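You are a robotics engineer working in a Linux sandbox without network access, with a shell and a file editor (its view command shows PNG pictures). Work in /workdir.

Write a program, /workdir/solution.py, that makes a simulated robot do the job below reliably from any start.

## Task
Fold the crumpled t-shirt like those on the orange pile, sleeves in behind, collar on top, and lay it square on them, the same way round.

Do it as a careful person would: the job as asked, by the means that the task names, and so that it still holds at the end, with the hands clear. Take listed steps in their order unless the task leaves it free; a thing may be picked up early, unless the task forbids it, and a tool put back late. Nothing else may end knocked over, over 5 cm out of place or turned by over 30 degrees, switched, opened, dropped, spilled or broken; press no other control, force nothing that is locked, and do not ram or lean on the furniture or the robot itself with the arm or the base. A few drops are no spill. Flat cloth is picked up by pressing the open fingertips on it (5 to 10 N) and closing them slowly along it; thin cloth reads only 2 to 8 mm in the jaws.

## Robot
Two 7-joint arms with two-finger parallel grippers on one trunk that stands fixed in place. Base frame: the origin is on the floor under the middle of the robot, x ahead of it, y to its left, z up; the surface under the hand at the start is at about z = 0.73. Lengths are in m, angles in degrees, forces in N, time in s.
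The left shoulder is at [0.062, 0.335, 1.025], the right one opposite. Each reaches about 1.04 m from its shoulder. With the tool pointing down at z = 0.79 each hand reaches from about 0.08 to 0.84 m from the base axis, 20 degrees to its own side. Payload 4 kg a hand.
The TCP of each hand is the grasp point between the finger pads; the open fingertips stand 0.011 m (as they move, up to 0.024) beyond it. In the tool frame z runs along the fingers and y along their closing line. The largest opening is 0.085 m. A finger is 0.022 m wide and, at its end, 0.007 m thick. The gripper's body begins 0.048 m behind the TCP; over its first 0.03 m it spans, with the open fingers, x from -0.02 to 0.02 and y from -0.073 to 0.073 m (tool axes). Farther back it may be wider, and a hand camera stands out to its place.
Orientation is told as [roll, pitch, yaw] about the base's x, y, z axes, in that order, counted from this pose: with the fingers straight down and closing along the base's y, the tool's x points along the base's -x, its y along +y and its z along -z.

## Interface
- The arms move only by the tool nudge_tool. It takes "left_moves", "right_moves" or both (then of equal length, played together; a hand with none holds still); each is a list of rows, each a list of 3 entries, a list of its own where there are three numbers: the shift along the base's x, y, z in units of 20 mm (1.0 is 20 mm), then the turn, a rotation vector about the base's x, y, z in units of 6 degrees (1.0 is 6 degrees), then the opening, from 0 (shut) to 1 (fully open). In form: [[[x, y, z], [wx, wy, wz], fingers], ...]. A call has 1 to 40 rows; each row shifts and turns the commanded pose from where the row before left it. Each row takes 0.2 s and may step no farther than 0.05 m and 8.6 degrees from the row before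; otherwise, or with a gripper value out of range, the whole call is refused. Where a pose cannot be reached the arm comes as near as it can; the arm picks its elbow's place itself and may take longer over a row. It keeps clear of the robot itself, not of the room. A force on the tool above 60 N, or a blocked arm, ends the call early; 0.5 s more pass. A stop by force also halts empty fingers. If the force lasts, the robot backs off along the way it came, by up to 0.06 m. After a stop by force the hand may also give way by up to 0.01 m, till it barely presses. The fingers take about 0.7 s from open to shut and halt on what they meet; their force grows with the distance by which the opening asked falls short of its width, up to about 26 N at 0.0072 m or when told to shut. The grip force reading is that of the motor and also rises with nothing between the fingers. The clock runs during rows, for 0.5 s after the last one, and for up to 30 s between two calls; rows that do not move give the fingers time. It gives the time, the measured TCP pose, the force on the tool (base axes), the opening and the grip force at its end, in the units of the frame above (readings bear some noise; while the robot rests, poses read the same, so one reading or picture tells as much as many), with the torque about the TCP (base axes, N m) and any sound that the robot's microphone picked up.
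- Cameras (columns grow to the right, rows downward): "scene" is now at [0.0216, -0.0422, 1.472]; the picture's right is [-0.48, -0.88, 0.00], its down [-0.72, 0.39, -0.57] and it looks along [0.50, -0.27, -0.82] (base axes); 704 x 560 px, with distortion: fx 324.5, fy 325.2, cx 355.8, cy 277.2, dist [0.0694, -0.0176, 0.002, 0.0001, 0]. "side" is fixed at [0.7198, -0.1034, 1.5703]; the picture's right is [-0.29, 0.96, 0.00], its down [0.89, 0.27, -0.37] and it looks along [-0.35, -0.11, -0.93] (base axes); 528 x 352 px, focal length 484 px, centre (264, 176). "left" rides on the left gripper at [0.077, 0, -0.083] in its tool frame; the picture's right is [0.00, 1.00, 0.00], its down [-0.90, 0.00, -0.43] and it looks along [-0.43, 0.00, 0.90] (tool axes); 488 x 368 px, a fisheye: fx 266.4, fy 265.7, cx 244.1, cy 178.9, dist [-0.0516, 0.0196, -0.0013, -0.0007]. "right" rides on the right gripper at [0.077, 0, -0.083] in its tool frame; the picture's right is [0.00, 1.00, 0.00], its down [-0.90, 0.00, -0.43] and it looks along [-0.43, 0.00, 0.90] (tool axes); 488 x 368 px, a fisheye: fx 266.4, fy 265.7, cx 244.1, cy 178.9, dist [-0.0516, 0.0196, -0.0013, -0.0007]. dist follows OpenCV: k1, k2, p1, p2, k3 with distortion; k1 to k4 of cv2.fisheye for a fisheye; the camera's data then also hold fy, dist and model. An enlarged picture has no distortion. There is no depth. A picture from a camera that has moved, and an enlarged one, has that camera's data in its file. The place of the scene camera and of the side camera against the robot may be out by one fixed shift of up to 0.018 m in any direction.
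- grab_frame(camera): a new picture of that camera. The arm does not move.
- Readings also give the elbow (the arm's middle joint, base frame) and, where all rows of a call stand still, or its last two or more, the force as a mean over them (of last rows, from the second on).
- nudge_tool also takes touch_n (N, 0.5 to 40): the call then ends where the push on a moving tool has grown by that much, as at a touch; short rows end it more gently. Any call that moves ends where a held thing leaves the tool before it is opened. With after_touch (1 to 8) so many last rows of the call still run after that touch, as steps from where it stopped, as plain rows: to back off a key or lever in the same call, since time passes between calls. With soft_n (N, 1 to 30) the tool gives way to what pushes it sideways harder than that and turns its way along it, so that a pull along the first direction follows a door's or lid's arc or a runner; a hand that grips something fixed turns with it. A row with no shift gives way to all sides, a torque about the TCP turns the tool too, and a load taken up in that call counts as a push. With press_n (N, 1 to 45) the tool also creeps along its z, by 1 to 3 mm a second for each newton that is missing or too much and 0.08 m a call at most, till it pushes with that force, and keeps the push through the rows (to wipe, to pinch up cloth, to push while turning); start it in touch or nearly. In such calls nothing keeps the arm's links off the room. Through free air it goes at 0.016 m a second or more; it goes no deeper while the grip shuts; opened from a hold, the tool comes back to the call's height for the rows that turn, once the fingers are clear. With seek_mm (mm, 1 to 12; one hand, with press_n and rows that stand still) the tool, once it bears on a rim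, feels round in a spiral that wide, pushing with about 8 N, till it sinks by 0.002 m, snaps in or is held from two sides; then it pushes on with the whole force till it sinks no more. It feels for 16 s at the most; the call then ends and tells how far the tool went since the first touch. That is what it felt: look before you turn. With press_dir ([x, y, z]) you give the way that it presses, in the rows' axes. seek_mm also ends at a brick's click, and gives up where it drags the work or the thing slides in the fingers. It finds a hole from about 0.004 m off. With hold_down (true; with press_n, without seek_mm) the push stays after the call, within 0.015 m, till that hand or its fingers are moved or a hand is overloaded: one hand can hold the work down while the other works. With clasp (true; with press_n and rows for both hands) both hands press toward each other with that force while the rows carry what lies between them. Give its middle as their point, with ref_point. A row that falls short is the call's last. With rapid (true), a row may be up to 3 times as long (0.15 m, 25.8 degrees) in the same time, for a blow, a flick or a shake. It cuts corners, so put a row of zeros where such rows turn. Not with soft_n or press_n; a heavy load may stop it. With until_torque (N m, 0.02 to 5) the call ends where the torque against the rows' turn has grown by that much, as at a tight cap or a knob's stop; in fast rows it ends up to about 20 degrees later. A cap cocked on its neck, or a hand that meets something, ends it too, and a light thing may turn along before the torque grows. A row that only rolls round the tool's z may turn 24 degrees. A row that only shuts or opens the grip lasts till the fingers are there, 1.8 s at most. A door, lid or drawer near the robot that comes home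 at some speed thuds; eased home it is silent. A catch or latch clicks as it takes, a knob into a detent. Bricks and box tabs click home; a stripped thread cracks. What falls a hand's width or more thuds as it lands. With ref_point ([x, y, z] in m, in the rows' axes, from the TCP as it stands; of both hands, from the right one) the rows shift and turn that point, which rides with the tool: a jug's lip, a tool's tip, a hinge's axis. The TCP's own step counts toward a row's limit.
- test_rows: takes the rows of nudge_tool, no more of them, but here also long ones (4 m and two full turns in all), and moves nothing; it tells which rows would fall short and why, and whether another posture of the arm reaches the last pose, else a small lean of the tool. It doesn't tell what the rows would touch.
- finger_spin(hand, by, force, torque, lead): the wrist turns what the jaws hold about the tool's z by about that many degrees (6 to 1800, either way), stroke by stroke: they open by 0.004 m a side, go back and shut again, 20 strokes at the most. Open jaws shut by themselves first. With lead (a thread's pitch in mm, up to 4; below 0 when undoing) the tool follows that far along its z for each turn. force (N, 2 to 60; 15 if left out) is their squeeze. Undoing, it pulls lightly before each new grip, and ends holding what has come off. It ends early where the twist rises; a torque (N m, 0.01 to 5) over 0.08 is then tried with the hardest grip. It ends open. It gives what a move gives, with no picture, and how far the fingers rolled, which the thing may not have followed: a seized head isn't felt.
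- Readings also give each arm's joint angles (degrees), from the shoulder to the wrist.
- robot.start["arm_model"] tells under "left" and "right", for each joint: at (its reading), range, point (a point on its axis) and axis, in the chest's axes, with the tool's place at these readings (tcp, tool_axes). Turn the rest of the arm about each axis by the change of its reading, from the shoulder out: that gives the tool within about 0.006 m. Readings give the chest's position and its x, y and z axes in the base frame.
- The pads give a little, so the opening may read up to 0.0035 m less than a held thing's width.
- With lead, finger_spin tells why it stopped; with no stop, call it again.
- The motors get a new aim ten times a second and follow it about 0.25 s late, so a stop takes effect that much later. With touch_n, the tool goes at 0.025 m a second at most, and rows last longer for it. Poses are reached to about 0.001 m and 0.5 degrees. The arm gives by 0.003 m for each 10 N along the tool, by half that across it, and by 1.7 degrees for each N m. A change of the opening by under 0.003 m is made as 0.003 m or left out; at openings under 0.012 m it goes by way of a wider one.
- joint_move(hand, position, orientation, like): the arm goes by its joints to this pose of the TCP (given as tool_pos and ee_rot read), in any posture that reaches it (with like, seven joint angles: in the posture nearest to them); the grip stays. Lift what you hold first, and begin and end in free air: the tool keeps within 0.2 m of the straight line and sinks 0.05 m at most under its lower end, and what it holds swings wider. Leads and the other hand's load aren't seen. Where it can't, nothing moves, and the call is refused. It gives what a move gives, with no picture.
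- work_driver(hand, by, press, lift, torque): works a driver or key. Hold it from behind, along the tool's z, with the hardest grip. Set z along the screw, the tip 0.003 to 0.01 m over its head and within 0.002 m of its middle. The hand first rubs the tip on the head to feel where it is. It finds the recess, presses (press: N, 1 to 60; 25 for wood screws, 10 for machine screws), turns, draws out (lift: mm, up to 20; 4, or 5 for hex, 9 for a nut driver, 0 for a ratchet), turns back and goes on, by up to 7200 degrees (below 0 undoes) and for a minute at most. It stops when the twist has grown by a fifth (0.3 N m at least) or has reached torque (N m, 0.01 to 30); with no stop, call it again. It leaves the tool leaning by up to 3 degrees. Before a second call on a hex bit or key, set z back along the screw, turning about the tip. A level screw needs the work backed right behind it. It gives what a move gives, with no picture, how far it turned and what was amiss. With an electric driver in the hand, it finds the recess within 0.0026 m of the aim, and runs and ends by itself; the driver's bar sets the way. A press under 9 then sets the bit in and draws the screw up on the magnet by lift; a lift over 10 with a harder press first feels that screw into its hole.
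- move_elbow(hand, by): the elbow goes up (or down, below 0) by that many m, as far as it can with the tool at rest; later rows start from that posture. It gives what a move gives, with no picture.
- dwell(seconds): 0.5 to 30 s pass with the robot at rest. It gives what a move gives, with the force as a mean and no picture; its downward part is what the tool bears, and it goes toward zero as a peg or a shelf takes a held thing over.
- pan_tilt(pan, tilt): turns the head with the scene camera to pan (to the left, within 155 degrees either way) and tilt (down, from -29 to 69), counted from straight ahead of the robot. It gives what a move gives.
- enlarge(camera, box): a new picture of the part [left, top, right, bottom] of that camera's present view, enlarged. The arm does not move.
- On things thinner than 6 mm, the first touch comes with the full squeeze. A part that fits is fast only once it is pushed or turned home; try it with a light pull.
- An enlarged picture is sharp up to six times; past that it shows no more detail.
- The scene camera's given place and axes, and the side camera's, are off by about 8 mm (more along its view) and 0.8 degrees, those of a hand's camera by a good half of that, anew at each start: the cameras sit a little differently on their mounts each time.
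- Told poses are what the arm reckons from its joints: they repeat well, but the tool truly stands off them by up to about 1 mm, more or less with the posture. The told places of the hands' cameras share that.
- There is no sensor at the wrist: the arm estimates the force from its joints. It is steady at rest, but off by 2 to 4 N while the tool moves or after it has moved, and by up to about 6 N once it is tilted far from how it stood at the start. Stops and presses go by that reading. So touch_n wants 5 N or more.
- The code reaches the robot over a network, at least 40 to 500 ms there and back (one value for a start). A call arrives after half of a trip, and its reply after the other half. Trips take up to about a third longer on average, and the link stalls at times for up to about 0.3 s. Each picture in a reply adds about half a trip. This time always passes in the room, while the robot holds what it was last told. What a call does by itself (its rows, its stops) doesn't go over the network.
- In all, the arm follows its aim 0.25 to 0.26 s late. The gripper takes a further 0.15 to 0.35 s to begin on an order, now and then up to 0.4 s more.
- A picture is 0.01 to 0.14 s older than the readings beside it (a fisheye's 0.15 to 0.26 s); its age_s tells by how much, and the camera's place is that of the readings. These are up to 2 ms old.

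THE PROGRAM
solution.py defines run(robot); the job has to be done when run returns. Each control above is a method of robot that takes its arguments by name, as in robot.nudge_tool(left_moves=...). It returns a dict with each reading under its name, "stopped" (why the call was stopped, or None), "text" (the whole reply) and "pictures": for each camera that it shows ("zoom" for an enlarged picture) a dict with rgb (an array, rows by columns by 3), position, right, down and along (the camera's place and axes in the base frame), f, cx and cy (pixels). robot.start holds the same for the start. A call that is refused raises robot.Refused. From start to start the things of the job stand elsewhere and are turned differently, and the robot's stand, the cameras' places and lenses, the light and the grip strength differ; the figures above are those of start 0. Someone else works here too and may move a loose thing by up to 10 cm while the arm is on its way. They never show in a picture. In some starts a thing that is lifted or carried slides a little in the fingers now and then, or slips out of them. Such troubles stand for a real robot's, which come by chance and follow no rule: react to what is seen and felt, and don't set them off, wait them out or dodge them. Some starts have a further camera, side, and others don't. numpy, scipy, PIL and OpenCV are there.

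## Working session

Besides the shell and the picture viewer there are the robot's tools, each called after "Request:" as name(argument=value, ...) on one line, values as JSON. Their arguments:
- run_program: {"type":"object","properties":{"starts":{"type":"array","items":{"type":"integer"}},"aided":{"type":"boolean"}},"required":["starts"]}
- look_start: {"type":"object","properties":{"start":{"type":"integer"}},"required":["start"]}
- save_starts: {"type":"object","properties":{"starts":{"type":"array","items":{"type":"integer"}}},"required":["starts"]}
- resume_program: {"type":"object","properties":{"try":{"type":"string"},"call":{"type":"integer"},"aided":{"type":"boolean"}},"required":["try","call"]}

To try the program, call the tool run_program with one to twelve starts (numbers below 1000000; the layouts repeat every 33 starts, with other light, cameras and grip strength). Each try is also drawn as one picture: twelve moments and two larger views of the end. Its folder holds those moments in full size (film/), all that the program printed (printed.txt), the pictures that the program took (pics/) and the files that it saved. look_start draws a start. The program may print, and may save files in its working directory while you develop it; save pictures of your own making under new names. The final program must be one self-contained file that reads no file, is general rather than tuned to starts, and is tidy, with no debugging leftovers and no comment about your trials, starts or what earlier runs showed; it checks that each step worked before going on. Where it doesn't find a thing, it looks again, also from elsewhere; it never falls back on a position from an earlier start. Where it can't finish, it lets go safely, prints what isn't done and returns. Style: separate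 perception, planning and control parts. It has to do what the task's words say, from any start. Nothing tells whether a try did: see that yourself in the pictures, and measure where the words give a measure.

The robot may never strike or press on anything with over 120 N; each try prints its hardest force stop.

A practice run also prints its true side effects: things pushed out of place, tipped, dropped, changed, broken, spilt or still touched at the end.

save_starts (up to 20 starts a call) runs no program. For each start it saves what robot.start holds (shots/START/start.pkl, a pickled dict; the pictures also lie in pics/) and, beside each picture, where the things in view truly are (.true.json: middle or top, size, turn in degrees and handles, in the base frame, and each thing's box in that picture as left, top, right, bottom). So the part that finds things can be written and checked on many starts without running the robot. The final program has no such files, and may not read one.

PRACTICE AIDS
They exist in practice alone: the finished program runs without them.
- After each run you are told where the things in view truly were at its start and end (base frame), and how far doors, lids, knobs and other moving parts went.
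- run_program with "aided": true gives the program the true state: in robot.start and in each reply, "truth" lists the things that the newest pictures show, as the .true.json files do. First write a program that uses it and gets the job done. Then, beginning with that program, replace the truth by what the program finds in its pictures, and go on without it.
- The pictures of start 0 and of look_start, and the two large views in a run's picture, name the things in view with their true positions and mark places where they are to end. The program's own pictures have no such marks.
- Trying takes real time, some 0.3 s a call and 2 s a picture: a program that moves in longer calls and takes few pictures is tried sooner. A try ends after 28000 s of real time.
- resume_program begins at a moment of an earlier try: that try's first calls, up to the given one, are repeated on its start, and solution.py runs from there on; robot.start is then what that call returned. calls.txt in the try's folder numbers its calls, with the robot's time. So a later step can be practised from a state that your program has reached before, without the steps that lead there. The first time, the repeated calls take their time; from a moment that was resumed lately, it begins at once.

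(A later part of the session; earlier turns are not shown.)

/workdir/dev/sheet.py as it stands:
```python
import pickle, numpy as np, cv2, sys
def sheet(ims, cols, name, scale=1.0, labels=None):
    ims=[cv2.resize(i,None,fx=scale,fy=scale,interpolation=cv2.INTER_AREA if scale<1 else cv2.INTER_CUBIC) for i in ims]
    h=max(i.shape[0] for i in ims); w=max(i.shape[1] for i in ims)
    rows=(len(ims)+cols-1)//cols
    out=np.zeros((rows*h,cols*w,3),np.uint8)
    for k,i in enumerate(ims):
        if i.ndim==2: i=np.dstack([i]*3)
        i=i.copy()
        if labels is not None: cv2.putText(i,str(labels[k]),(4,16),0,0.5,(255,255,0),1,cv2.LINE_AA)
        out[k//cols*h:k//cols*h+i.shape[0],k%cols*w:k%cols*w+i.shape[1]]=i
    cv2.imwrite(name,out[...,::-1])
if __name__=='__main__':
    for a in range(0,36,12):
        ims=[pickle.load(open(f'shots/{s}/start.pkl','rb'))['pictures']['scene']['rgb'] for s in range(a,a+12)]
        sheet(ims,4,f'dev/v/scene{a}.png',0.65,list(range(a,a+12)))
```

Request:
run_program(starts=[298,301,302,309,311,312,317,318,320,321,324,326])

```text
start 298: the program ran to its end; ended at 327 s after 139 calls; force stops 0; side effects: none; picture: runs/046_start298/film.png
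truly, at the start (base frame, m): crumpled t-shirt middle [0.643, -0.062, 0.75], its own corners (two of the hem, then the upper outer ends) [[0.716, -0.15, 0.732], [0.609, -0.091, 0.731], [0.634, 0.004, 0.731], [0.722, -0.059, 0.737]], the middle of its top edge [0.67, -0.1, 0.742], 26% lying open; folded orange t-shirt middle [0.66, -0.336, 0.78], turned -90.0 degrees; folded orange t-shirt middle [0.665, -0.332, 0.76], turned -89.0 degrees; red peg middle [0.57, 0.387, 0.774], turned -90.0 degrees; red peg middle [0.61, 0.387, 0.774], turned -90.0 degrees; folded orange t-shirt middle [0.658, -0.34, 0.74], turned -91.0 degrees; red peg middle [0.65, 0.387, 0.774], turned -90.0 degrees; red peg middle [0.69, 0.387, 0.774], turned -90.0 degrees; red peg middle [0.73, 0.387, 0.774], turned -90.0 degrees; red peg middle [0.77, 0.387, 0.774], turned -90.0 degrees
truly, at the end (base frame, m): crumpled t-shirt middle [0.651, -0.335, 0.803], its own corners (two of the hem, then the upper outer ends) [[0.745, -0.296, 0.801], [0.739, -0.387, 0.799], [0.667, -0.31, 0.798], [0.657, -0.354, 0.8]], the middle of its top edge [0.734, -0.325, 0.805], 26% lying open; red peg middle [0.57, 0.387, 0.774], turned -90.0 degrees; red peg middle [0.61, 0.387, 0.774], turned -90.0 degrees; folded orange t-shirt middle [0.66, -0.336, 0.78], turned -90.0 degrees; red peg middle [0.65, 0.387, 0.774], turned -90.0 degrees; folded orange t-shirt middle [0.665, -0.332, 0.76], turned -89.0 degrees; folded orange t-shirt middle [0.658, -0.34, 0.74], turned -91.0 degrees
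   cal z 0.787 along -2 mis 0.2
diagonal o5 t=67 
shoulders o9 t=113 
hem o10 t=148 
side o11 t=165 
side o12 t=194 
hem o13 t=219 2 [356 147] b5
round o14 t=249 2 [187 150] b2
stack o15 t=269 -178 [182 148] b2
laid o17 off [-4  6] 2 mis 12 over 13 cr 20 
laid o18 off [2 1] 0 mis 3 over 8 cr 20 
final o18 True pile [167 158]
The shirt lies folded on the pile.

start 301: the program ran to its end; ended at 426 s after 172 calls; force stops 0; side effects: none; picture: runs/046_start301/film.png
truly, at the start (base frame, m): crumpled t-shirt middle [0.569, -0.178, 0.75], its own corners (two of the hem, then the upper outer ends) [[0.615, -0.283, 0.732], [0.528, -0.197, 0.731], [0.579, -0.112, 0.731], [0.646, -0.197, 0.737]], the middle of its top edge [0.584, -0.222, 0.742], 26% lying open; folded orange t-shirt middle [0.61, -0.436, 0.78], turned -90.0 degrees; folded orange t-shirt middle [0.615, -0.432, 0.76], turned -89.0 degrees; folded orange t-shirt middle [0.608, -0.44, 0.74], turned -91.0 degrees; red peg middle [0.52, 0.287, 0.774], turned -90.0 degrees; red peg middle [0.56, 0.287, 0.774], turned -90.0 degrees; red peg middle [0.6, 0.287, 0.774], turned -90.0 degrees
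truly, at the end (base frame, m): crumpled t-shirt middle [0.596, -0.433, 0.804], its own corners (two of the hem, then the upper outer ends) [[0.687, -0.391, 0.801], [0.663, -0.505, 0.8], [0.614, -0.405, 0.802], [0.612, -0.46, 0.807]], the middle of its top edge [0.676, -0.428, 0.797], 28% lying open; red peg middle [0.52, 0.287, 0.774], turned -90.0 degrees; red peg middle [0.56, 0.287, 0.774], turned -90.0 degrees; red peg middle [0.6, 0.287, 0.774], turned -90.0 degrees; folded orange t-shirt middle [0.61, -0.436, 0.78], turned -90.0 degrees; folded orange t-shirt middle [0.615, -0.432, 0.76], turned -89.0 degrees; folded orange t-shirt middle [0.608, -0.44, 0.74], turned -91.0 degrees; red peg middle [0.64, 0.287, 0.774], turned -90.0 degrees
   cal z 0.787 along -2 mis 0.2
diagonal o5 t=70 
shoulders o9 t=129 
diagonal o10 t=162 
shoulders o14 t=215 
hem o15 t=248 
side o16 t=266 
side o17 t=291 
hem o18 t=320 1 [352 148] b2
round o19 t=348 -2 [179 146] b2
stack o20 t=368 -180 [172 147] b2
laid o22 off [ 7 -4] -1 mis 10 over 11 cr 6 
laid o23 off [-2 -3] -0 mis 5 over 11 cr 2 
final o23 True pile [166 158]
The shirt lies folded on the pile.

start 302: the program ran to its end; ended at 820 s after 310 calls; force stops 0; side effects: none; picture: runs/046_start302/film.png
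truly, at the start (base frame, m): crumpled t-shirt middle [0.561, -0.1, 0.75], its own corners (two of the hem, then the upper outer ends) [[0.619, -0.199, 0.732], [0.523, -0.125, 0.731], [0.563, -0.034, 0.731], [0.64, -0.11, 0.737]], the middle of its top edge [0.582, -0.143, 0.742], 26% lying open; folded orange t-shirt middle [0.61, -0.386, 0.78], turned -90.0 degrees; folded orange t-shirt middle [0.615, -0.382, 0.76], turned -89.0 degrees; folded orange t-shirt middle [0.608, -0.39, 0.74], turned -91.0 degrees; red peg middle [0.52, 0.337, 0.774], turned -90.0 degrees; red peg middle [0.56, 0.337, 0.774], turned -90.0 degrees
truly, at the end (base frame, m): crumpled t-shirt middle [0.596, -0.385, 0.804], its own corners (two of the hem, then the upper outer ends) [[0.668, -0.355, 0.797], [0.673, -0.441, 0.796], [0.625, -0.351, 0.8], [0.614, -0.388, 0.799]], the middle of its top edge [0.684, -0.395, 0.792], 29% lying open; red peg middle [0.52, 0.337, 0.774], turned -90.0 degrees; red peg middle [0.56, 0.337, 0.774], turned -90.0 degrees; folded orange t-shirt middle [0.61, -0.386, 0.78], turned -90.0 degrees; red peg middle [0.6, 0.337, 0.774], turned -90.0 degrees; folded orange t-shirt middle [0.615, -0.382, 0.76], turned -89.0 degrees; folded orange t-shirt middle [0.608, -0.39, 0.74], turned -91.0 degrees; red peg middle [0.64, 0.337, 0.774], turned -90.0 degrees
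   cal z 0.787 along -1 mis 0.1
diagonal o5 t=76 
shoulders o9 t=137 
hem o10 t=175 
side o11 t=193 
side o12 t=224 
hem o13 t=250 -2 [351 149] b4
round o14 t=288 -2 [169 155] b4
stack o15 t=309 -176 [172 152] b2
laid o17 off [  7 -10] -3 mis 18 over 24 cr 9 True
laid o18 off [ 4 -9] -0 mis 11 over 24 cr 9 True
laid o19 off [ 4 -9] -1 mis 12 over 24 cr 8 True
laid o20 off [ 4 -9] -1 mis 12 over 24 cr 10 True
final o20 False pile [166 157]
Trying again, as the shirt does not lie neatly on the pile.
diagonal o24 t=409 
diagonal o28 t=466 
shoulders o32 t=529 
shoulders o33 t=568 
hem o34 t=606 
side o35 t=624 
side o36 t=660 
hem o37 t=690 0 [348 142] b10
round o38 t=722 -2 [171 150] b3
stack o39 t=743 -176 [171 151] b3
laid o41 off [ 6 -8] -8 mis 28 over 11 cr -3 
laid o42 off [ 0 -2] -4 mis 10 over 10 cr 9 True
laid o43 off [ 4 -2] -2 mis 9 over 10 cr 2 
final o43 True pile [166 157]
The shirt lies folded on the pile.

start 309: the program ran to its end; ended at 376 s after 143 calls; force stops 0; side effects: none; picture: runs/046_start309/film.png
truly, at the start (base frame, m): crumpled t-shirt middle [0.604, -0.153, 0.75], its own corners (two of the hem, then the upper outer ends) [[0.631, -0.264, 0.732], [0.561, -0.164, 0.731], [0.625, -0.089, 0.731], [0.677, -0.185, 0.737]], the middle of its top edge [0.611, -0.199, 0.742], 26% lying open; folded orange t-shirt middle [0.66, -0.436, 0.78], turned -90.0 degrees; folded orange t-shirt middle [0.665, -0.432, 0.76], turned -89.0 degrees; folded orange t-shirt middle [0.658, -0.44, 0.74], turned -91.0 degrees; red peg middle [0.57, 0.287, 0.774], turned -90.0 degrees; red peg middle [0.61, 0.287, 0.774], turned -90.0 degrees; red peg middle [0.65, 0.287, 0.774], turned -90.0 degrees; red peg middle [0.69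, 0.287, 0.774], turned -90.0 degrees; red peg middle [0.73, 0.287, 0.774], turned -90.0 degrees
truly, at the end (base frame, m): crumpled t-shirt middle [0.648, -0.433, 0.803], its own corners (two of the hem, then the upper outer ends) [[0.741, -0.401, 0.798], [0.739, -0.494, 0.803], [0.671, -0.426, 0.796], [0.652, -0.457, 0.802]], the middle of its top edge [0.726, -0.431, 0.8], 28% lying open; red peg middle [0.57, 0.287, 0.774], turned -90.0 degrees; red peg middle [0.61, 0.287, 0.774], turned -90.0 degrees; red peg middle [0.65, 0.287, 0.774], turned -90.0 degrees; folded orange t-shirt middle [0.66, -0.436, 0.78], turned -90.0 degrees; folded orange t-shirt middle [0.665, -0.432, 0.76], turned -89.0 degrees; folded orange t-shirt middle [0.658, -0.44, 0.74], turned -91.0 degrees
   cal z 0.787 along 4 mis 0.6
diagonal o5 t=72 
shoulders o9 t=126 
shoulders o10 t=158 
hem o11 t=197 
side o12 t=215 
side o13 t=244 
hem o14 t=271 1 [352 142] b7
round o15 t=302 0 [174 146] b2
stack o16 t=324 -181 [177 148] b1
laid o18 off [-2  2] 1 mis 4 over 9 cr 13 
final o18 True pile [165 158]
The shirt lies folded on the pile.

start 311: the program ran to its end; ended at 343 s after 133 calls; force stops 0; side effects: none; picture: runs/046_start311/film.png
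truly, at the start (base frame, m): crumpled t-shirt middle [0.634, -0.18, 0.75], its own corners (two of the hem, then the upper outer ends) [[0.714, -0.262, 0.732], [0.603, -0.213, 0.731], [0.619, -0.115, 0.731], [0.713, -0.17, 0.737]], the middle of its top edge [0.664, -0.216, 0.742], 26% lying open; folded orange t-shirt middle [0.71, -0.436, 0.78], turned -90.0 degrees; folded orange t-shirt middle [0.715, -0.432, 0.76], turned -89.0 degrees; folded orange t-shirt middle [0.708, -0.44, 0.74], turned -91.0 degrees; red peg middle [0.62, 0.287, 0.774], turned -90.0 degrees; red peg middle [0.66, 0.287, 0.774], turned -90.0 degrees; red peg middle [0.7, 0.287, 0.774], turned -90.0 degrees; red peg middle [0.74, 0.287, 0.774], turned -90.0 degrees
truly, at the end (base frame, m): crumpled t-shirt middle [0.706, -0.436, 0.804], its own corners (two of the hem, then the upper outer ends) [[0.799, -0.377, 0.801], [0.789, -0.49, 0.797], [0.714, -0.415, 0.795], [0.738, -0.463, 0.801]], the middle of its top edge [0.788, -0.442, 0.796], 27% lying open; red peg middle [0.62, 0.287, 0.774], turned -90.0 degrees; red peg middle [0.66, 0.287, 0.774], turned -90.0 degrees
   cal z 0.784 along -6 mis 0.2
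diagonal o5 t=72 
shoulders o9 t=122 
hem o10 t=160 
side o11 t=178 
side o12 t=206 
hem o13 t=233 2 [351 144] b3
round o14 t=266 0 [179 145] b3
stack o15 t=286 -176 [174 146] b2
laid o17 off [ 4 -2] -1 mis 7 over 7 cr 2 
final o17 True pile [168 159]
The shirt lies folded on the pile.

start 312: the program ran to its end; ended at 328 s after 139 calls; force stops 0; side effects: none; picture: runs/046_start312/film.png
truly, at the start (base frame, m): crumpled t-shirt middle [0.52, -0.163, 0.75], its own corners (two of the hem, then the upper outer ends) [[0.571, -0.266, 0.732], [0.481, -0.184, 0.731], [0.527, -0.097, 0.731], [0.598, -0.178, 0.737]], the middle of its top edge [0.538, -0.207, 0.742], 27% lying open; folded orange t-shirt middle [0.56, -0.436, 0.78], turned -90.0 degrees; folded orange t-shirt middle [0.565, -0.432, 0.76], turned -89.0 degrees; folded orange t-shirt middle [0.558, -0.44, 0.74], turned -91.0 degrees; red peg middle [0.47, 0.287, 0.774], turned -90.0 degrees; red peg middle [0.51, 0.287, 0.774], turned -90.0 degrees; red peg middle [0.55, 0.287, 0.774], turned -90.0 degrees; red peg middle [0.59, 0.287, 0.774], turned -90.0 degrees; red peg middle [0.63, 0.287, 0.774], turned -90.0 degrees; red peg middle [0.67, 0.287, 0.774], turned -90.0 degrees
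truly, at the end (base frame, m): crumpled t-shirt middle [0.551, -0.435, 0.803], its own corners (two of the hem, then the upper outer ends) [[0.64, -0.404, 0.796], [0.639, -0.511, 0.798], [0.569, -0.393, 0.799], [0.553, -0.45, 0.799]], the middle of its top edge [0.634, -0.438, 0.796], 27% lying open; red peg middle [0.47, 0.287, 0.774], turned -90.0 degrees; red peg middle [0.51, 0.287, 0.774], turned -90.0 degrees; red peg middle [0.55, 0.287, 0.774], turned -90.0 degrees; folded orange t-shirt middle [0.56, -0.436, 0.78], turned -90.0 degrees; folded orange t-shirt middle [0.565, -0.432, 0.76], turned -89.0 degrees; folded orange t-shirt middle [0.558, -0.44, 0.74], turned -91.0 degrees; red peg middle [0.59, 0.287, 0.774], turned -90.0 degrees; red peg middle [0.63, 0.287, 0.774], turned -90.0 degrees; red peg middle [0.67, 0.287, 0.774], turned -90.0 degrees
   cal z 0.787 along 6 mis 0.1
diagonal o5 t=69 
shoulders o9 t=124 
hem o10 t=159 
side o11 t=175 
side o12 t=200 
hem o13 t=228 0 [352 144] b5
round o14 t=253 -0 [174 147] b2
stack o15 t=273 -178 [179 145] b3
laid o17 off [ 5 -7] -3 mis 15 over 6 cr 11 
laid o18 off [ 2 -2] 1 mis 4 over 6 cr 16 
final o18 True pile [166 157]
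The shirt lies folded on the pile.

start 317: the program ran to its end; ended at 700 s after 292 calls; force stops 0; side effects: none; picture: runs/046_start317/film.png
truly, at the start (base frame, m): crumpled t-shirt middle [0.639, -0.128, 0.75], its own corners (two of the hem, then the upper outer ends) [[0.687, -0.232, 0.732], [0.598, -0.148, 0.731], [0.646, -0.062, 0.731], [0.717, -0.145, 0.737]], the middle of its top edge [0.655, -0.172, 0.742], 26% lying open; folded orange t-shirt middle [0.71, -0.386, 0.78], turned -90.0 degrees; folded orange t-shirt middle [0.715, -0.382, 0.76], turned -89.0 degrees; folded orange t-shirt middle [0.708, -0.39, 0.74], turned -91.0 degrees; red peg middle [0.62, 0.337, 0.774], turned -90.0 degrees; red peg middle [0.66, 0.337, 0.774], turned -90.0 degrees
truly, at the end (base frame, m): crumpled t-shirt middle [0.702, -0.39, 0.804], its own corners (two of the hem, then the upper outer ends) [[0.794, -0.337, 0.803], [0.779, -0.45, 0.797], [0.73, -0.38, 0.795], [0.726, -0.408, 0.81]], the middle of its top edge [0.783, -0.395, 0.799], 28% lying open; red peg middle [0.62, 0.337, 0.774], turned -90.0 degrees; red peg middle [0.66, 0.337, 0.774], turned -90.0 degrees
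   cal z 0.787 along -10 mis 0.3
diagonal o5 t=69 
shoulders o9 t=119 
hem o10 t=151 
side o11 t=169 
side o12 t=197 
hem o13 t=222 1 [350 144] b5
round o14 t=256 0 [174 146] b3
stack o15 t=277 -180 [171 148] b2
laid o17 off [ 9 -8] -7 mis 28 over 17 cr 8 
laid o18 off [-1 -2] -1 mis 6 over 16 cr 4 True
laid o19 off [ 4 -1] -1 mis 6 over 15 cr 2 
laid o20 off [0 0] -1 mis 2 over 16 cr 2 
final o20 False pile [166 158]
Trying again, as the shirt does not lie neatly on the pile.
diagonal o24 t=370 
diagonal o28 t=424 
shoulders o32 t=479 
hem o33 t=513 
side o34 t=531 
side o35 t=559 
hem o36 t=589 0 [351 145] b7
round o37 t=622 0 [176 145] b5
stack o38 t=642 -180 [176 147] b3
laid o40 off [ 7 -6] -2 mis 13 over 14 cr -2 
laid o41 off [ 3 -5] -3 mis 12 over 13 cr -3 
final o41 True pile [166 158]
The shirt lies folded on the pile.

start 318: the program ran to its end; ended at 358 s after 143 calls; force stops 0; side effects: none; picture: runs/046_start318/film.png
truly, at the start (base frame, m): crumpled t-shirt middle [0.61, -0.267, 0.75], its own corners (two of the hem, then the upper outer ends) [[0.662, -0.369, 0.732], [0.571, -0.289, 0.731], [0.616, -0.201, 0.731], [0.689, -0.282, 0.737]], the middle of its top edge [0.628, -0.31, 0.742], 27% lying open; folded orange t-shirt middle [0.56, -0.536, 0.78], turned -90.0 degrees; red peg middle [0.47, 0.187, 0.774], turned -90.0 degrees; folded orange t-shirt middle [0.566, -0.531, 0.76], turned -89.0 degrees; red peg middle [0.51, 0.187, 0.774], turned -90.0 degrees; folded orange t-shirt middle [0.558, -0.54, 0.74], turned -91.0 degrees; red peg middle [0.55, 0.187, 0.774], turned -90.0 degrees; red peg middle [0.59, 0.187, 0.774], turned -90.0 degrees; red peg middle [0.63, 0.187, 0.774], turned -90.0 degrees
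truly, at the end (base frame, m): crumpled t-shirt middle [0.553, -0.536, 0.802], its own corners (two of the hem, then the upper outer ends) [[0.648, -0.483, 0.802], [0.636, -0.591, 0.799], [0.577, -0.496, 0.799], [0.565, -0.541, 0.799]], the middle of its top edge [0.634, -0.537, 0.799], 29% lying open; red peg middle [0.47, 0.187, 0.774], turned -90.0 degrees; red peg middle [0.51, 0.187, 0.774], turned -90.0 degrees; red peg middle [0.55, 0.187, 0.774], turned -90.0 degrees; folded orange t-shirt middle [0.56, -0.536, 0.78], turned -90.0 degrees; folded orange t-shirt middle [0.566, -0.531, 0.76], turned -89.0 degrees; folded orange t-shirt middle [0.558, -0.54, 0.74], turned -91.0 degrees; red peg middle [0.59, 0.187, 0.774], turned -90.0 degrees; red peg middle [0.63, 0.187, 0.774], turned -90.0 degrees
   cal z 0.785 along 1 mis 0.3
diagonal o6 t=76 
shoulders o10 t=142 
hem o11 t=176 
side o12 t=193 
side o13 t=218 
hem o14 t=242 2 [349 143] b6
round o15 t=274 2 [178 148] b4
stack o16 t=294 -180 [177 149] b1
laid o18 off [-1 -2] -3 mis 10 over 11 cr 5 
laid o19 off [2 1] -1 mis 4 over 9 cr 3 
final o19 True pile [166 158]
The shirt lies folded on the pile.

start 320: the program ran to its end; ended at 352 s after 142 calls; force stops 0; side effects: none; picture: runs/046_start320/film.png
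truly, at the start (base frame, m): crumpled t-shirt middle [0.5, -0.213, 0.75], its own corners (two of the hem, then the upper outer ends) [[0.573, -0.301, 0.732], [0.466, -0.242, 0.731], [0.491, -0.147, 0.731], [0.579, -0.21, 0.737]], the middle of its top edge [0.527, -0.251, 0.742], 26% lying open; folded orange t-shirt middle [0.56, -0.486, 0.78], turned -90.0 degrees; folded orange t-shirt middle [0.565, -0.482, 0.76], turned -89.0 degrees; folded orange t-shirt middle [0.558, -0.49, 0.74], turned -91.0 degrees; red peg middle [0.47, 0.237, 0.774], turned -90.0 degrees; red peg middle [0.51, 0.237, 0.774], turned -90.0 degrees; red peg middle [0.55, 0.237, 0.774], turned -90.0 degrees; red peg middle [0.59, 0.237, 0.774], turned -90.0 degrees; red peg middle [0.63, 0.237, 0.774], turned -90.0 degrees; red peg middle [0.67, 0.237, 0.774], turned -90.0 degrees
truly, at the end (base frame, m): crumpled t-shirt middle [0.552, -0.485, 0.803], its own corners (two of the hem, then the upper outer ends) [[0.639, -0.417, 0.802], [0.638, -0.548, 0.801], [0.578, -0.485, 0.795], [0.578, -0.476, 0.811]], the middle of its top edge [0.632, -0.478, 0.795], 29% lying open; red peg middle [0.47, 0.237, 0.774], turned -90.0 degrees; red peg middle [0.51, 0.237, 0.774], turned -90.0 degrees; red peg middle [0.55, 0.237, 0.774], turned -90.0 degrees; folded orange t-shirt middle [0.56, -0.486, 0.78], turned -90.0 degrees; folded orange t-shirt middle [0.565, -0.482, 0.76], turned -89.0 degrees; folded orange t-shirt middle [0.558, -0.49, 0.74], turned -91.0 degrees; red peg middle [0.59, 0.237, 0.774], turned -90.0 degrees; red peg middle [0.63, 0.237, 0.774], turned -90.0 degrees
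   cal z 0.786 along 5 mis 0.2
diagonal o6 t=69 
shoulders o10 t=122 
hem o11 t=160 
side o12 t=177 
side o13 t=211 
hem o14 t=240 2 [354 145] b5
round o15 t=276 3 [176 149] b4
stack o16 t=295 -180 [174 148] b3
laid o18 off [ 6 -2] -1 mis 7 over 5 cr 9 
laid o19 off [0 0] 2 mis 6 over 7 cr -1 
final o19 True pile [168 160]
The shirt lies folded on the pile.

start 321: the program ran to its end; ended at 332 s after 139 calls; force stops 0; side effects: none; picture: runs/046_start321/film.png
truly, at the start (base frame, m): crumpled t-shirt middle [0.523, -0.087, 0.75], its own corners (two of the hem, then the upper outer ends) [[0.571, -0.191, 0.732], [0.483, -0.107, 0.731], [0.531, -0.021, 0.731], [0.601, -0.105, 0.737]], the middle of its top edge [0.539, -0.131, 0.742], 26% lying open; folded orange t-shirt middle [0.56, -0.336, 0.78], turned -90.0 degrees; folded orange t-shirt middle [0.566, -0.331, 0.76], turned -89.0 degrees; red peg middle [0.51, 0.387, 0.774], turned -90.0 degrees; red peg middle [0.55, 0.387, 0.774], turned -90.0 degrees; folded orange t-shirt middle [0.558, -0.34, 0.74], turned -91.0 degrees; red peg middle [0.47, 0.387, 0.774], turned -90.0 degrees; red peg middle [0.59, 0.387, 0.774], turned -90.0 degrees; red peg middle [0.63, 0.387, 0.774], turned -90.0 degrees; red peg middle [0.67, 0.387, 0.774], turned -90.0 degrees
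truly, at the end (base frame, m): crumpled t-shirt middle [0.547, -0.338, 0.803], its own corners (two of the hem, then the upper outer ends) [[0.628, -0.298, 0.797], [0.629, -0.392, 0.799], [0.571, -0.311, 0.798], [0.566, -0.368, 0.802]], the middle of its top edge [0.632, -0.337, 0.795], 28% lying open; red peg middle [0.47, 0.387, 0.774], turned -90.0 degrees; red peg middle [0.51, 0.387, 0.774], turned -90.0 degrees; folded orange t-shirt middle [0.56, -0.336, 0.78], turned -90.0 degrees; red peg middle [0.55, 0.387, 0.774], turned -90.0 degrees; folded orange t-shirt middle [0.566, -0.331, 0.76], turned -89.0 degrees; folded orange t-shirt middle [0.558, -0.34, 0.74], turned -91.0 degrees; red peg middle [0.59, 0.387, 0.774], turned -90.0 degrees; red peg middle [0.63, 0.387, 0.774], turned -90.0 degrees; red peg middle [0.67, 0.387, 0.774], turned -90.0 degrees
   cal z 0.789 along 1 mis 0.6
diagonal o5 t=66 
shoulders o9 t=118 
hem o10 t=149 
side o11 t=165 
side o12 t=192 
hem o13 t=221 1 [356 149] b5
round o14 t=252 -0 [183 151] b2
stack o15 t=272 -178 [178 151] b2
laid o17 off [2 2] 2 mis 7 over 9 cr 0 
   short 318.6 {'right': 0.016}
laid o18 off [ 2 -3] -0 mis 4 over 10 cr 3 
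final o18 True pile [167 158]
The shirt lies folded on the pile.

start 324: the program ran to its end; ended at 371 s after 138 calls; force stops 0; side effects: none; picture: runs/046_start324/film.png
truly, at the start (base frame, m): crumpled t-shirt middle [0.672, -0.104, 0.75], its own corners (two of the hem, then the upper outer ends) [[0.752, -0.186, 0.732], [0.64, -0.137, 0.731], [0.657, -0.039, 0.731], [0.751, -0.095, 0.737]], the middle of its top edge [0.702, -0.14, 0.742], 27% lying open; folded orange t-shirt middle [0.71, -0.386, 0.78], turned -90.0 degrees; folded orange t-shirt middle [0.716, -0.381, 0.76], turned -89.0 degrees; folded orange t-shirt middle [0.708, -0.39, 0.74], turned -91.0 degrees; red peg middle [0.62, 0.337, 0.774], turned -90.0 degrees; red peg middle [0.66, 0.337, 0.774], turned -90.0 degrees
truly, at the end (base frame, m): crumpled t-shirt middle [0.701, -0.385, 0.805], its own corners (two of the hem, then the upper outer ends) [[0.792, -0.342, 0.801], [0.78, -0.436, 0.797], [0.723, -0.38, 0.795], [0.708, -0.401, 0.804]], the middle of its top edge [0.782, -0.395, 0.802], 27% lying open; red peg middle [0.62, 0.337, 0.774], turned -90.0 degrees; red peg middle [0.66, 0.337, 0.774], turned -90.0 degrees
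   cal z 0.787 along 0 mis 0.3
diagonal o7 t=79 
shoulders o11 t=140 
hem o12 t=177 
side o13 t=197 
side o14 t=226 
hem o15 t=265 0 [349 142] b5
round o16 t=298 -2 [181 143] b6
stack o17 t=320 -180 [174 146] b3
laid o19 off [ 2 -3] -1 mis 7 over 8 cr 17 
final o19 True pile [166 157]
The shirt lies folded on the pile.

start 326: the program ran to its end; ended at 318 s after 132 calls; force stops 0; side effects: none; picture: runs/046_start326/film.png
truly, at the start (base frame, m): crumpled t-shirt middle [0.641, -0.152, 0.75], its own corners (two of the hem, then the upper outer ends) [[0.735, -0.218, 0.732], [0.617, -0.19, 0.731], [0.615, -0.091, 0.731], [0.717, -0.129, 0.737]], the middle of its top edge [0.677, -0.182, 0.742], 26% lying open; folded orange t-shirt middle [0.66, -0.436, 0.78], turned -90.0 degrees; folded orange t-shirt middle [0.665, -0.432, 0.76], turned -89.0 degrees; folded orange t-shirt middle [0.658, -0.44, 0.74], turned -91.0 degrees; red peg middle [0.57, 0.287, 0.774], turned -90.0 degrees; red peg middle [0.61, 0.287, 0.774], turned -90.0 degrees
truly, at the end (base frame, m): crumpled t-shirt middle [0.644, -0.438, 0.804], its own corners (two of the hem, then the upper outer ends) [[0.737, -0.417, 0.799], [0.734, -0.498, 0.8], [0.658, -0.413, 0.799], [0.641, -0.45, 0.799]], the middle of its top edge [0.725, -0.434, 0.804], 27% lying open; red peg middle [0.57, 0.287, 0.774], turned -90.0 degrees; red peg middle [0.61, 0.287, 0.774], turned -90.0 degrees; red peg middle [0.65, 0.287, 0.774], turned -90.0 degrees; folded orange t-shirt middle [0.66, -0.436, 0.78], turned -90.0 degrees; folded orange t-shirt middle [0.665, -0.432, 0.76], turned -89.0 degrees; folded orange t-shirt middle [0.658, -0.44, 0.74], turned -91.0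 degrees
   cal z 0.783 along -7 mis 0.2
diagonal o5 t=68 
shoulders o9 t=119 
hem o10 t=155 
side o11 t=172 
side o12 t=200 
hem o13 t=223 2 [352 144] b4
round o14 t=252 2 [176 146] b4
stack o15 t=272 -178 [176 146] b2
laid o17 off [-4 -4] 0 mis 6 over 11 cr 12 
final o17 True pile [168 159]
The shirt lies folded on the pile.
```

```bash
cd /workdir; python3 dev/fin.py 046 320 5 final; grep -B2 -A3 "^318.6" runs/046_start321/log.txt | cut -c1-330
```

```text
298 final far 3 near -3 left 6 right -2
301 final far -4 near 5 left 4 right 11
302 final far -6 near 8 left 5 right 22
302 final far -2 near 4 left 4 right 4
309 final far -3 near -2 left 5 right 4
311 final far 3 near 1 left 1 right 8
312 final far -1 near -1 left 1 right 6
317 final far 1 near 3 left 12 right 16
317 final far 3 near 4 left -0 right 13
318 final far 2 near 1 left 7 right 6
320 final far -2 near -1 left 6 right 4
321 final far -5 near 7 left 4 right 9
324 final far 1 near -1 left 0 right 7
326 final far -9 near 3 left -4 right 12
314.9 {} {'right': 0.001} L [0.27, 0.38, 0.95] yaw 180 q [18, -7, 28, 131, 4, 55, 8] el [0.02, 0.35, 1.44] gap 0.0851 F [-0.5, 0.1, 0.5] R [0.56, -0.33, 0.9] yaw 180 q [3, 34, 5, 88, -3, 58, 3] el [0.3, -0.32, 1.37] gap 0.0851 F [0.7, -0.9, 0.9] 
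316.2 {} {'right': 0.001} L [0.27, 0.38, 0.95] yaw 180 q [18, -7, 28, 131, 4, 55, 8] el [0.02, 0.35, 1.44] gap 0.0851 F [-0.6, -0.1, 0.6] R [0.56, -0.33, 0.83] yaw 180 q [3, 40, 4, 93, -4, 47, 4] el [0.33, -0.32, 1.35] gap 0.0851 F [0.9, 0.0, -1.5] 
318.6 {'press_n': 4.5} {'right': 0.016} L [0.27, 0.38, 0.95] yaw 180 q [18, -7, 28, 131, 4, 55, 8] el [0.02, 0.35, 1.44] gap 0.0851 F [-0.5, 0.0, 0.6] R [0.56, -0.34, 0.81] yaw 178 q [2, 41, 5, 94, -4, 45, 3] el [0.34, -0.33, 1.34] gap 0.0857 F [0.5, 2.7, 3.6] 
320.4 {} {'right': 0.002} L [0.27, 0.38, 0.95] yaw 180 q [18, -7, 28, 131, 4, 55, 8] el [0.02, 0.35, 1.44] gap 0.0851 F [-0.5, 0.1, 0.4] R [0.56, -0.34, 0.89] yaw 178 q [2, 34, 5, 90, -3, 57, 2] el [0.3, -0.33, 1.37] gap 0.0851 F [1.2, -1.6, -0.2] 
322.4 swing right True L [0.27, 0.38, 0.95] yaw 180 q [18, -7, 28, 131, 4, 55, 8] el [0.02, 0.35, 1.44] R [0.48, -0.33, 1.03] yaw 180 q [3, 5, 5, 108, -1, 50, 2] el [0.09, -0.33, 1.44]
326.3 swing right True L [0.27, 0.38, 0.95] yaw 180 q [18, -7, 28, 131, 4, 55, 8] el [0.02, 0.35, 1.44] R [0.44, -0.24, 1.01] yaw 190 q [58, 12, 24, 110, 31, 61, -39] el [0.11, -0.26, 1.44]
```

View /workdir/dev/v/a.png

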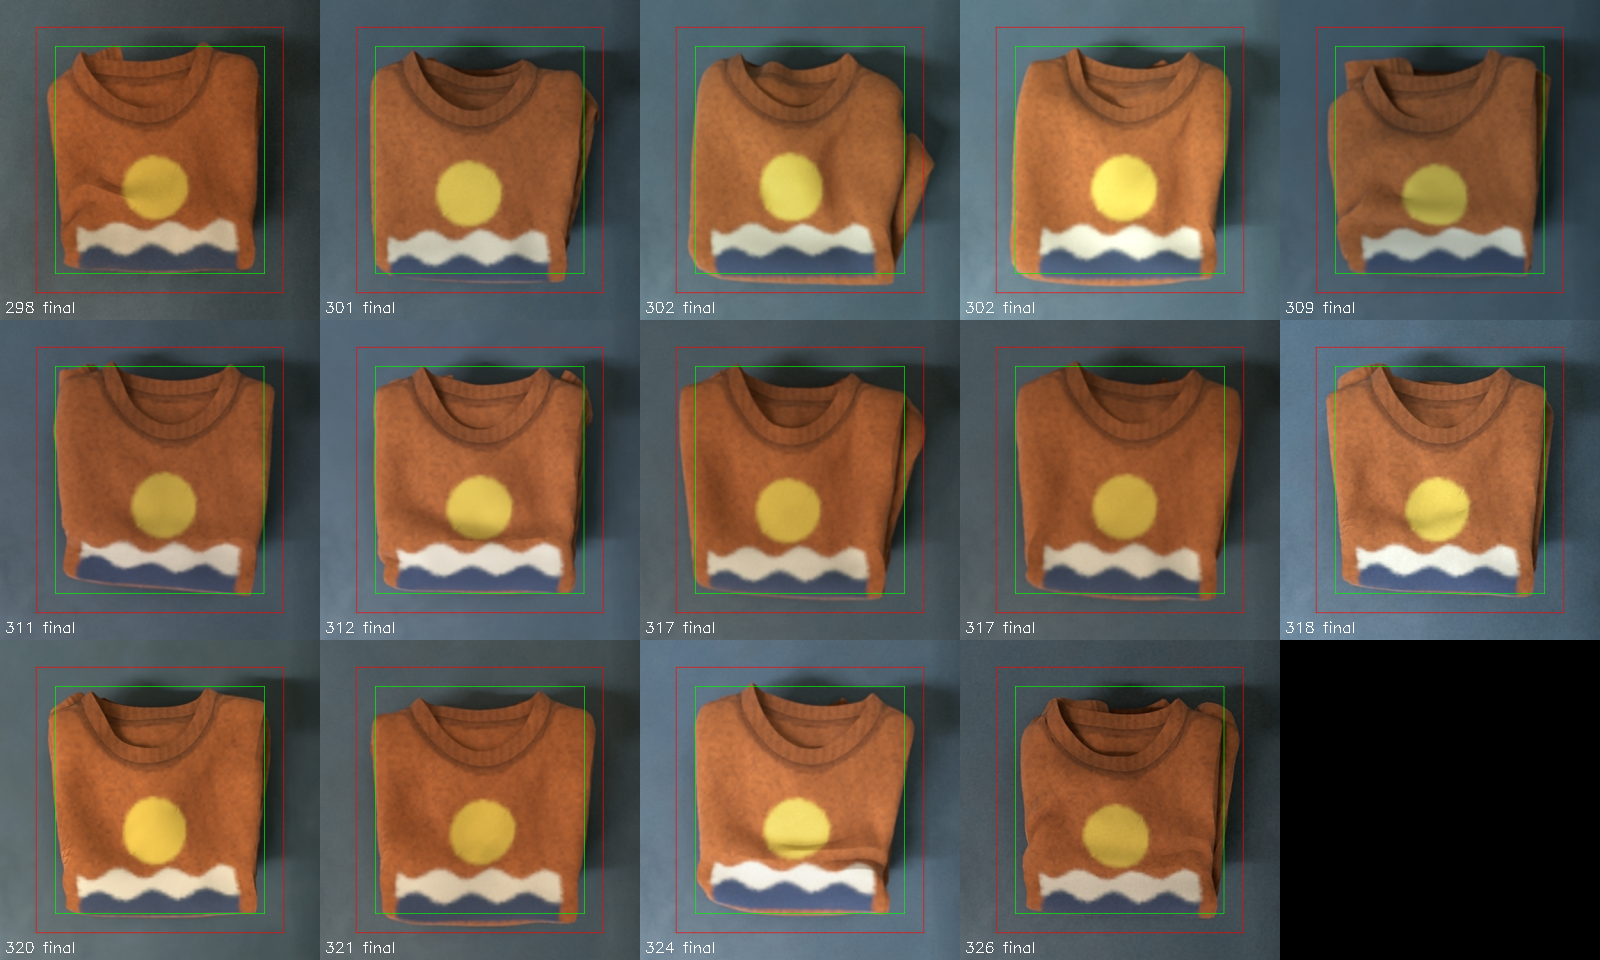

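```bash
cd /workdir; ls runs/046_start324/film | tr '\n' ' '; ls runs/046_start324/pics | tail -8 | tr '\n' ' '; python3 - <<'E'
import cv2,glob,numpy as np
ims=[]
for s in (324,298,309,320,311,326):
    f=sorted(glob.glob(f'/workdir/runs/046_start{s}/pics/*right.png'))[-1]
    im=cv2.imread(f); im=cv2.resize(im[20:260,120:400],None,fx=2.2,fy=2.2,interpolation=cv2.INTER_CUBIC); cv2.putText(im,str(s),(5,20),0,0.7,(255,255,255),2); ims.append(im)
cv2.imwrite('/workdir/dev/v/a.png',np.vstack([np.hstack(ims[:3]),np.hstack(ims[3:])]))
E
```

```text
00_0s.png 01_29s.png 02_49s.png 03_68s.png 04_80s.png 05_106s.png 06_136s.png 07_165s.png 08_195s.png 09_249s.png 10_314s.png 11_371s.png 154_zoom.json 154_zoom.png 166_right.json 166_right.png 167_zoom.json 167_zoom.png 169_right.json 169_right.png 
```

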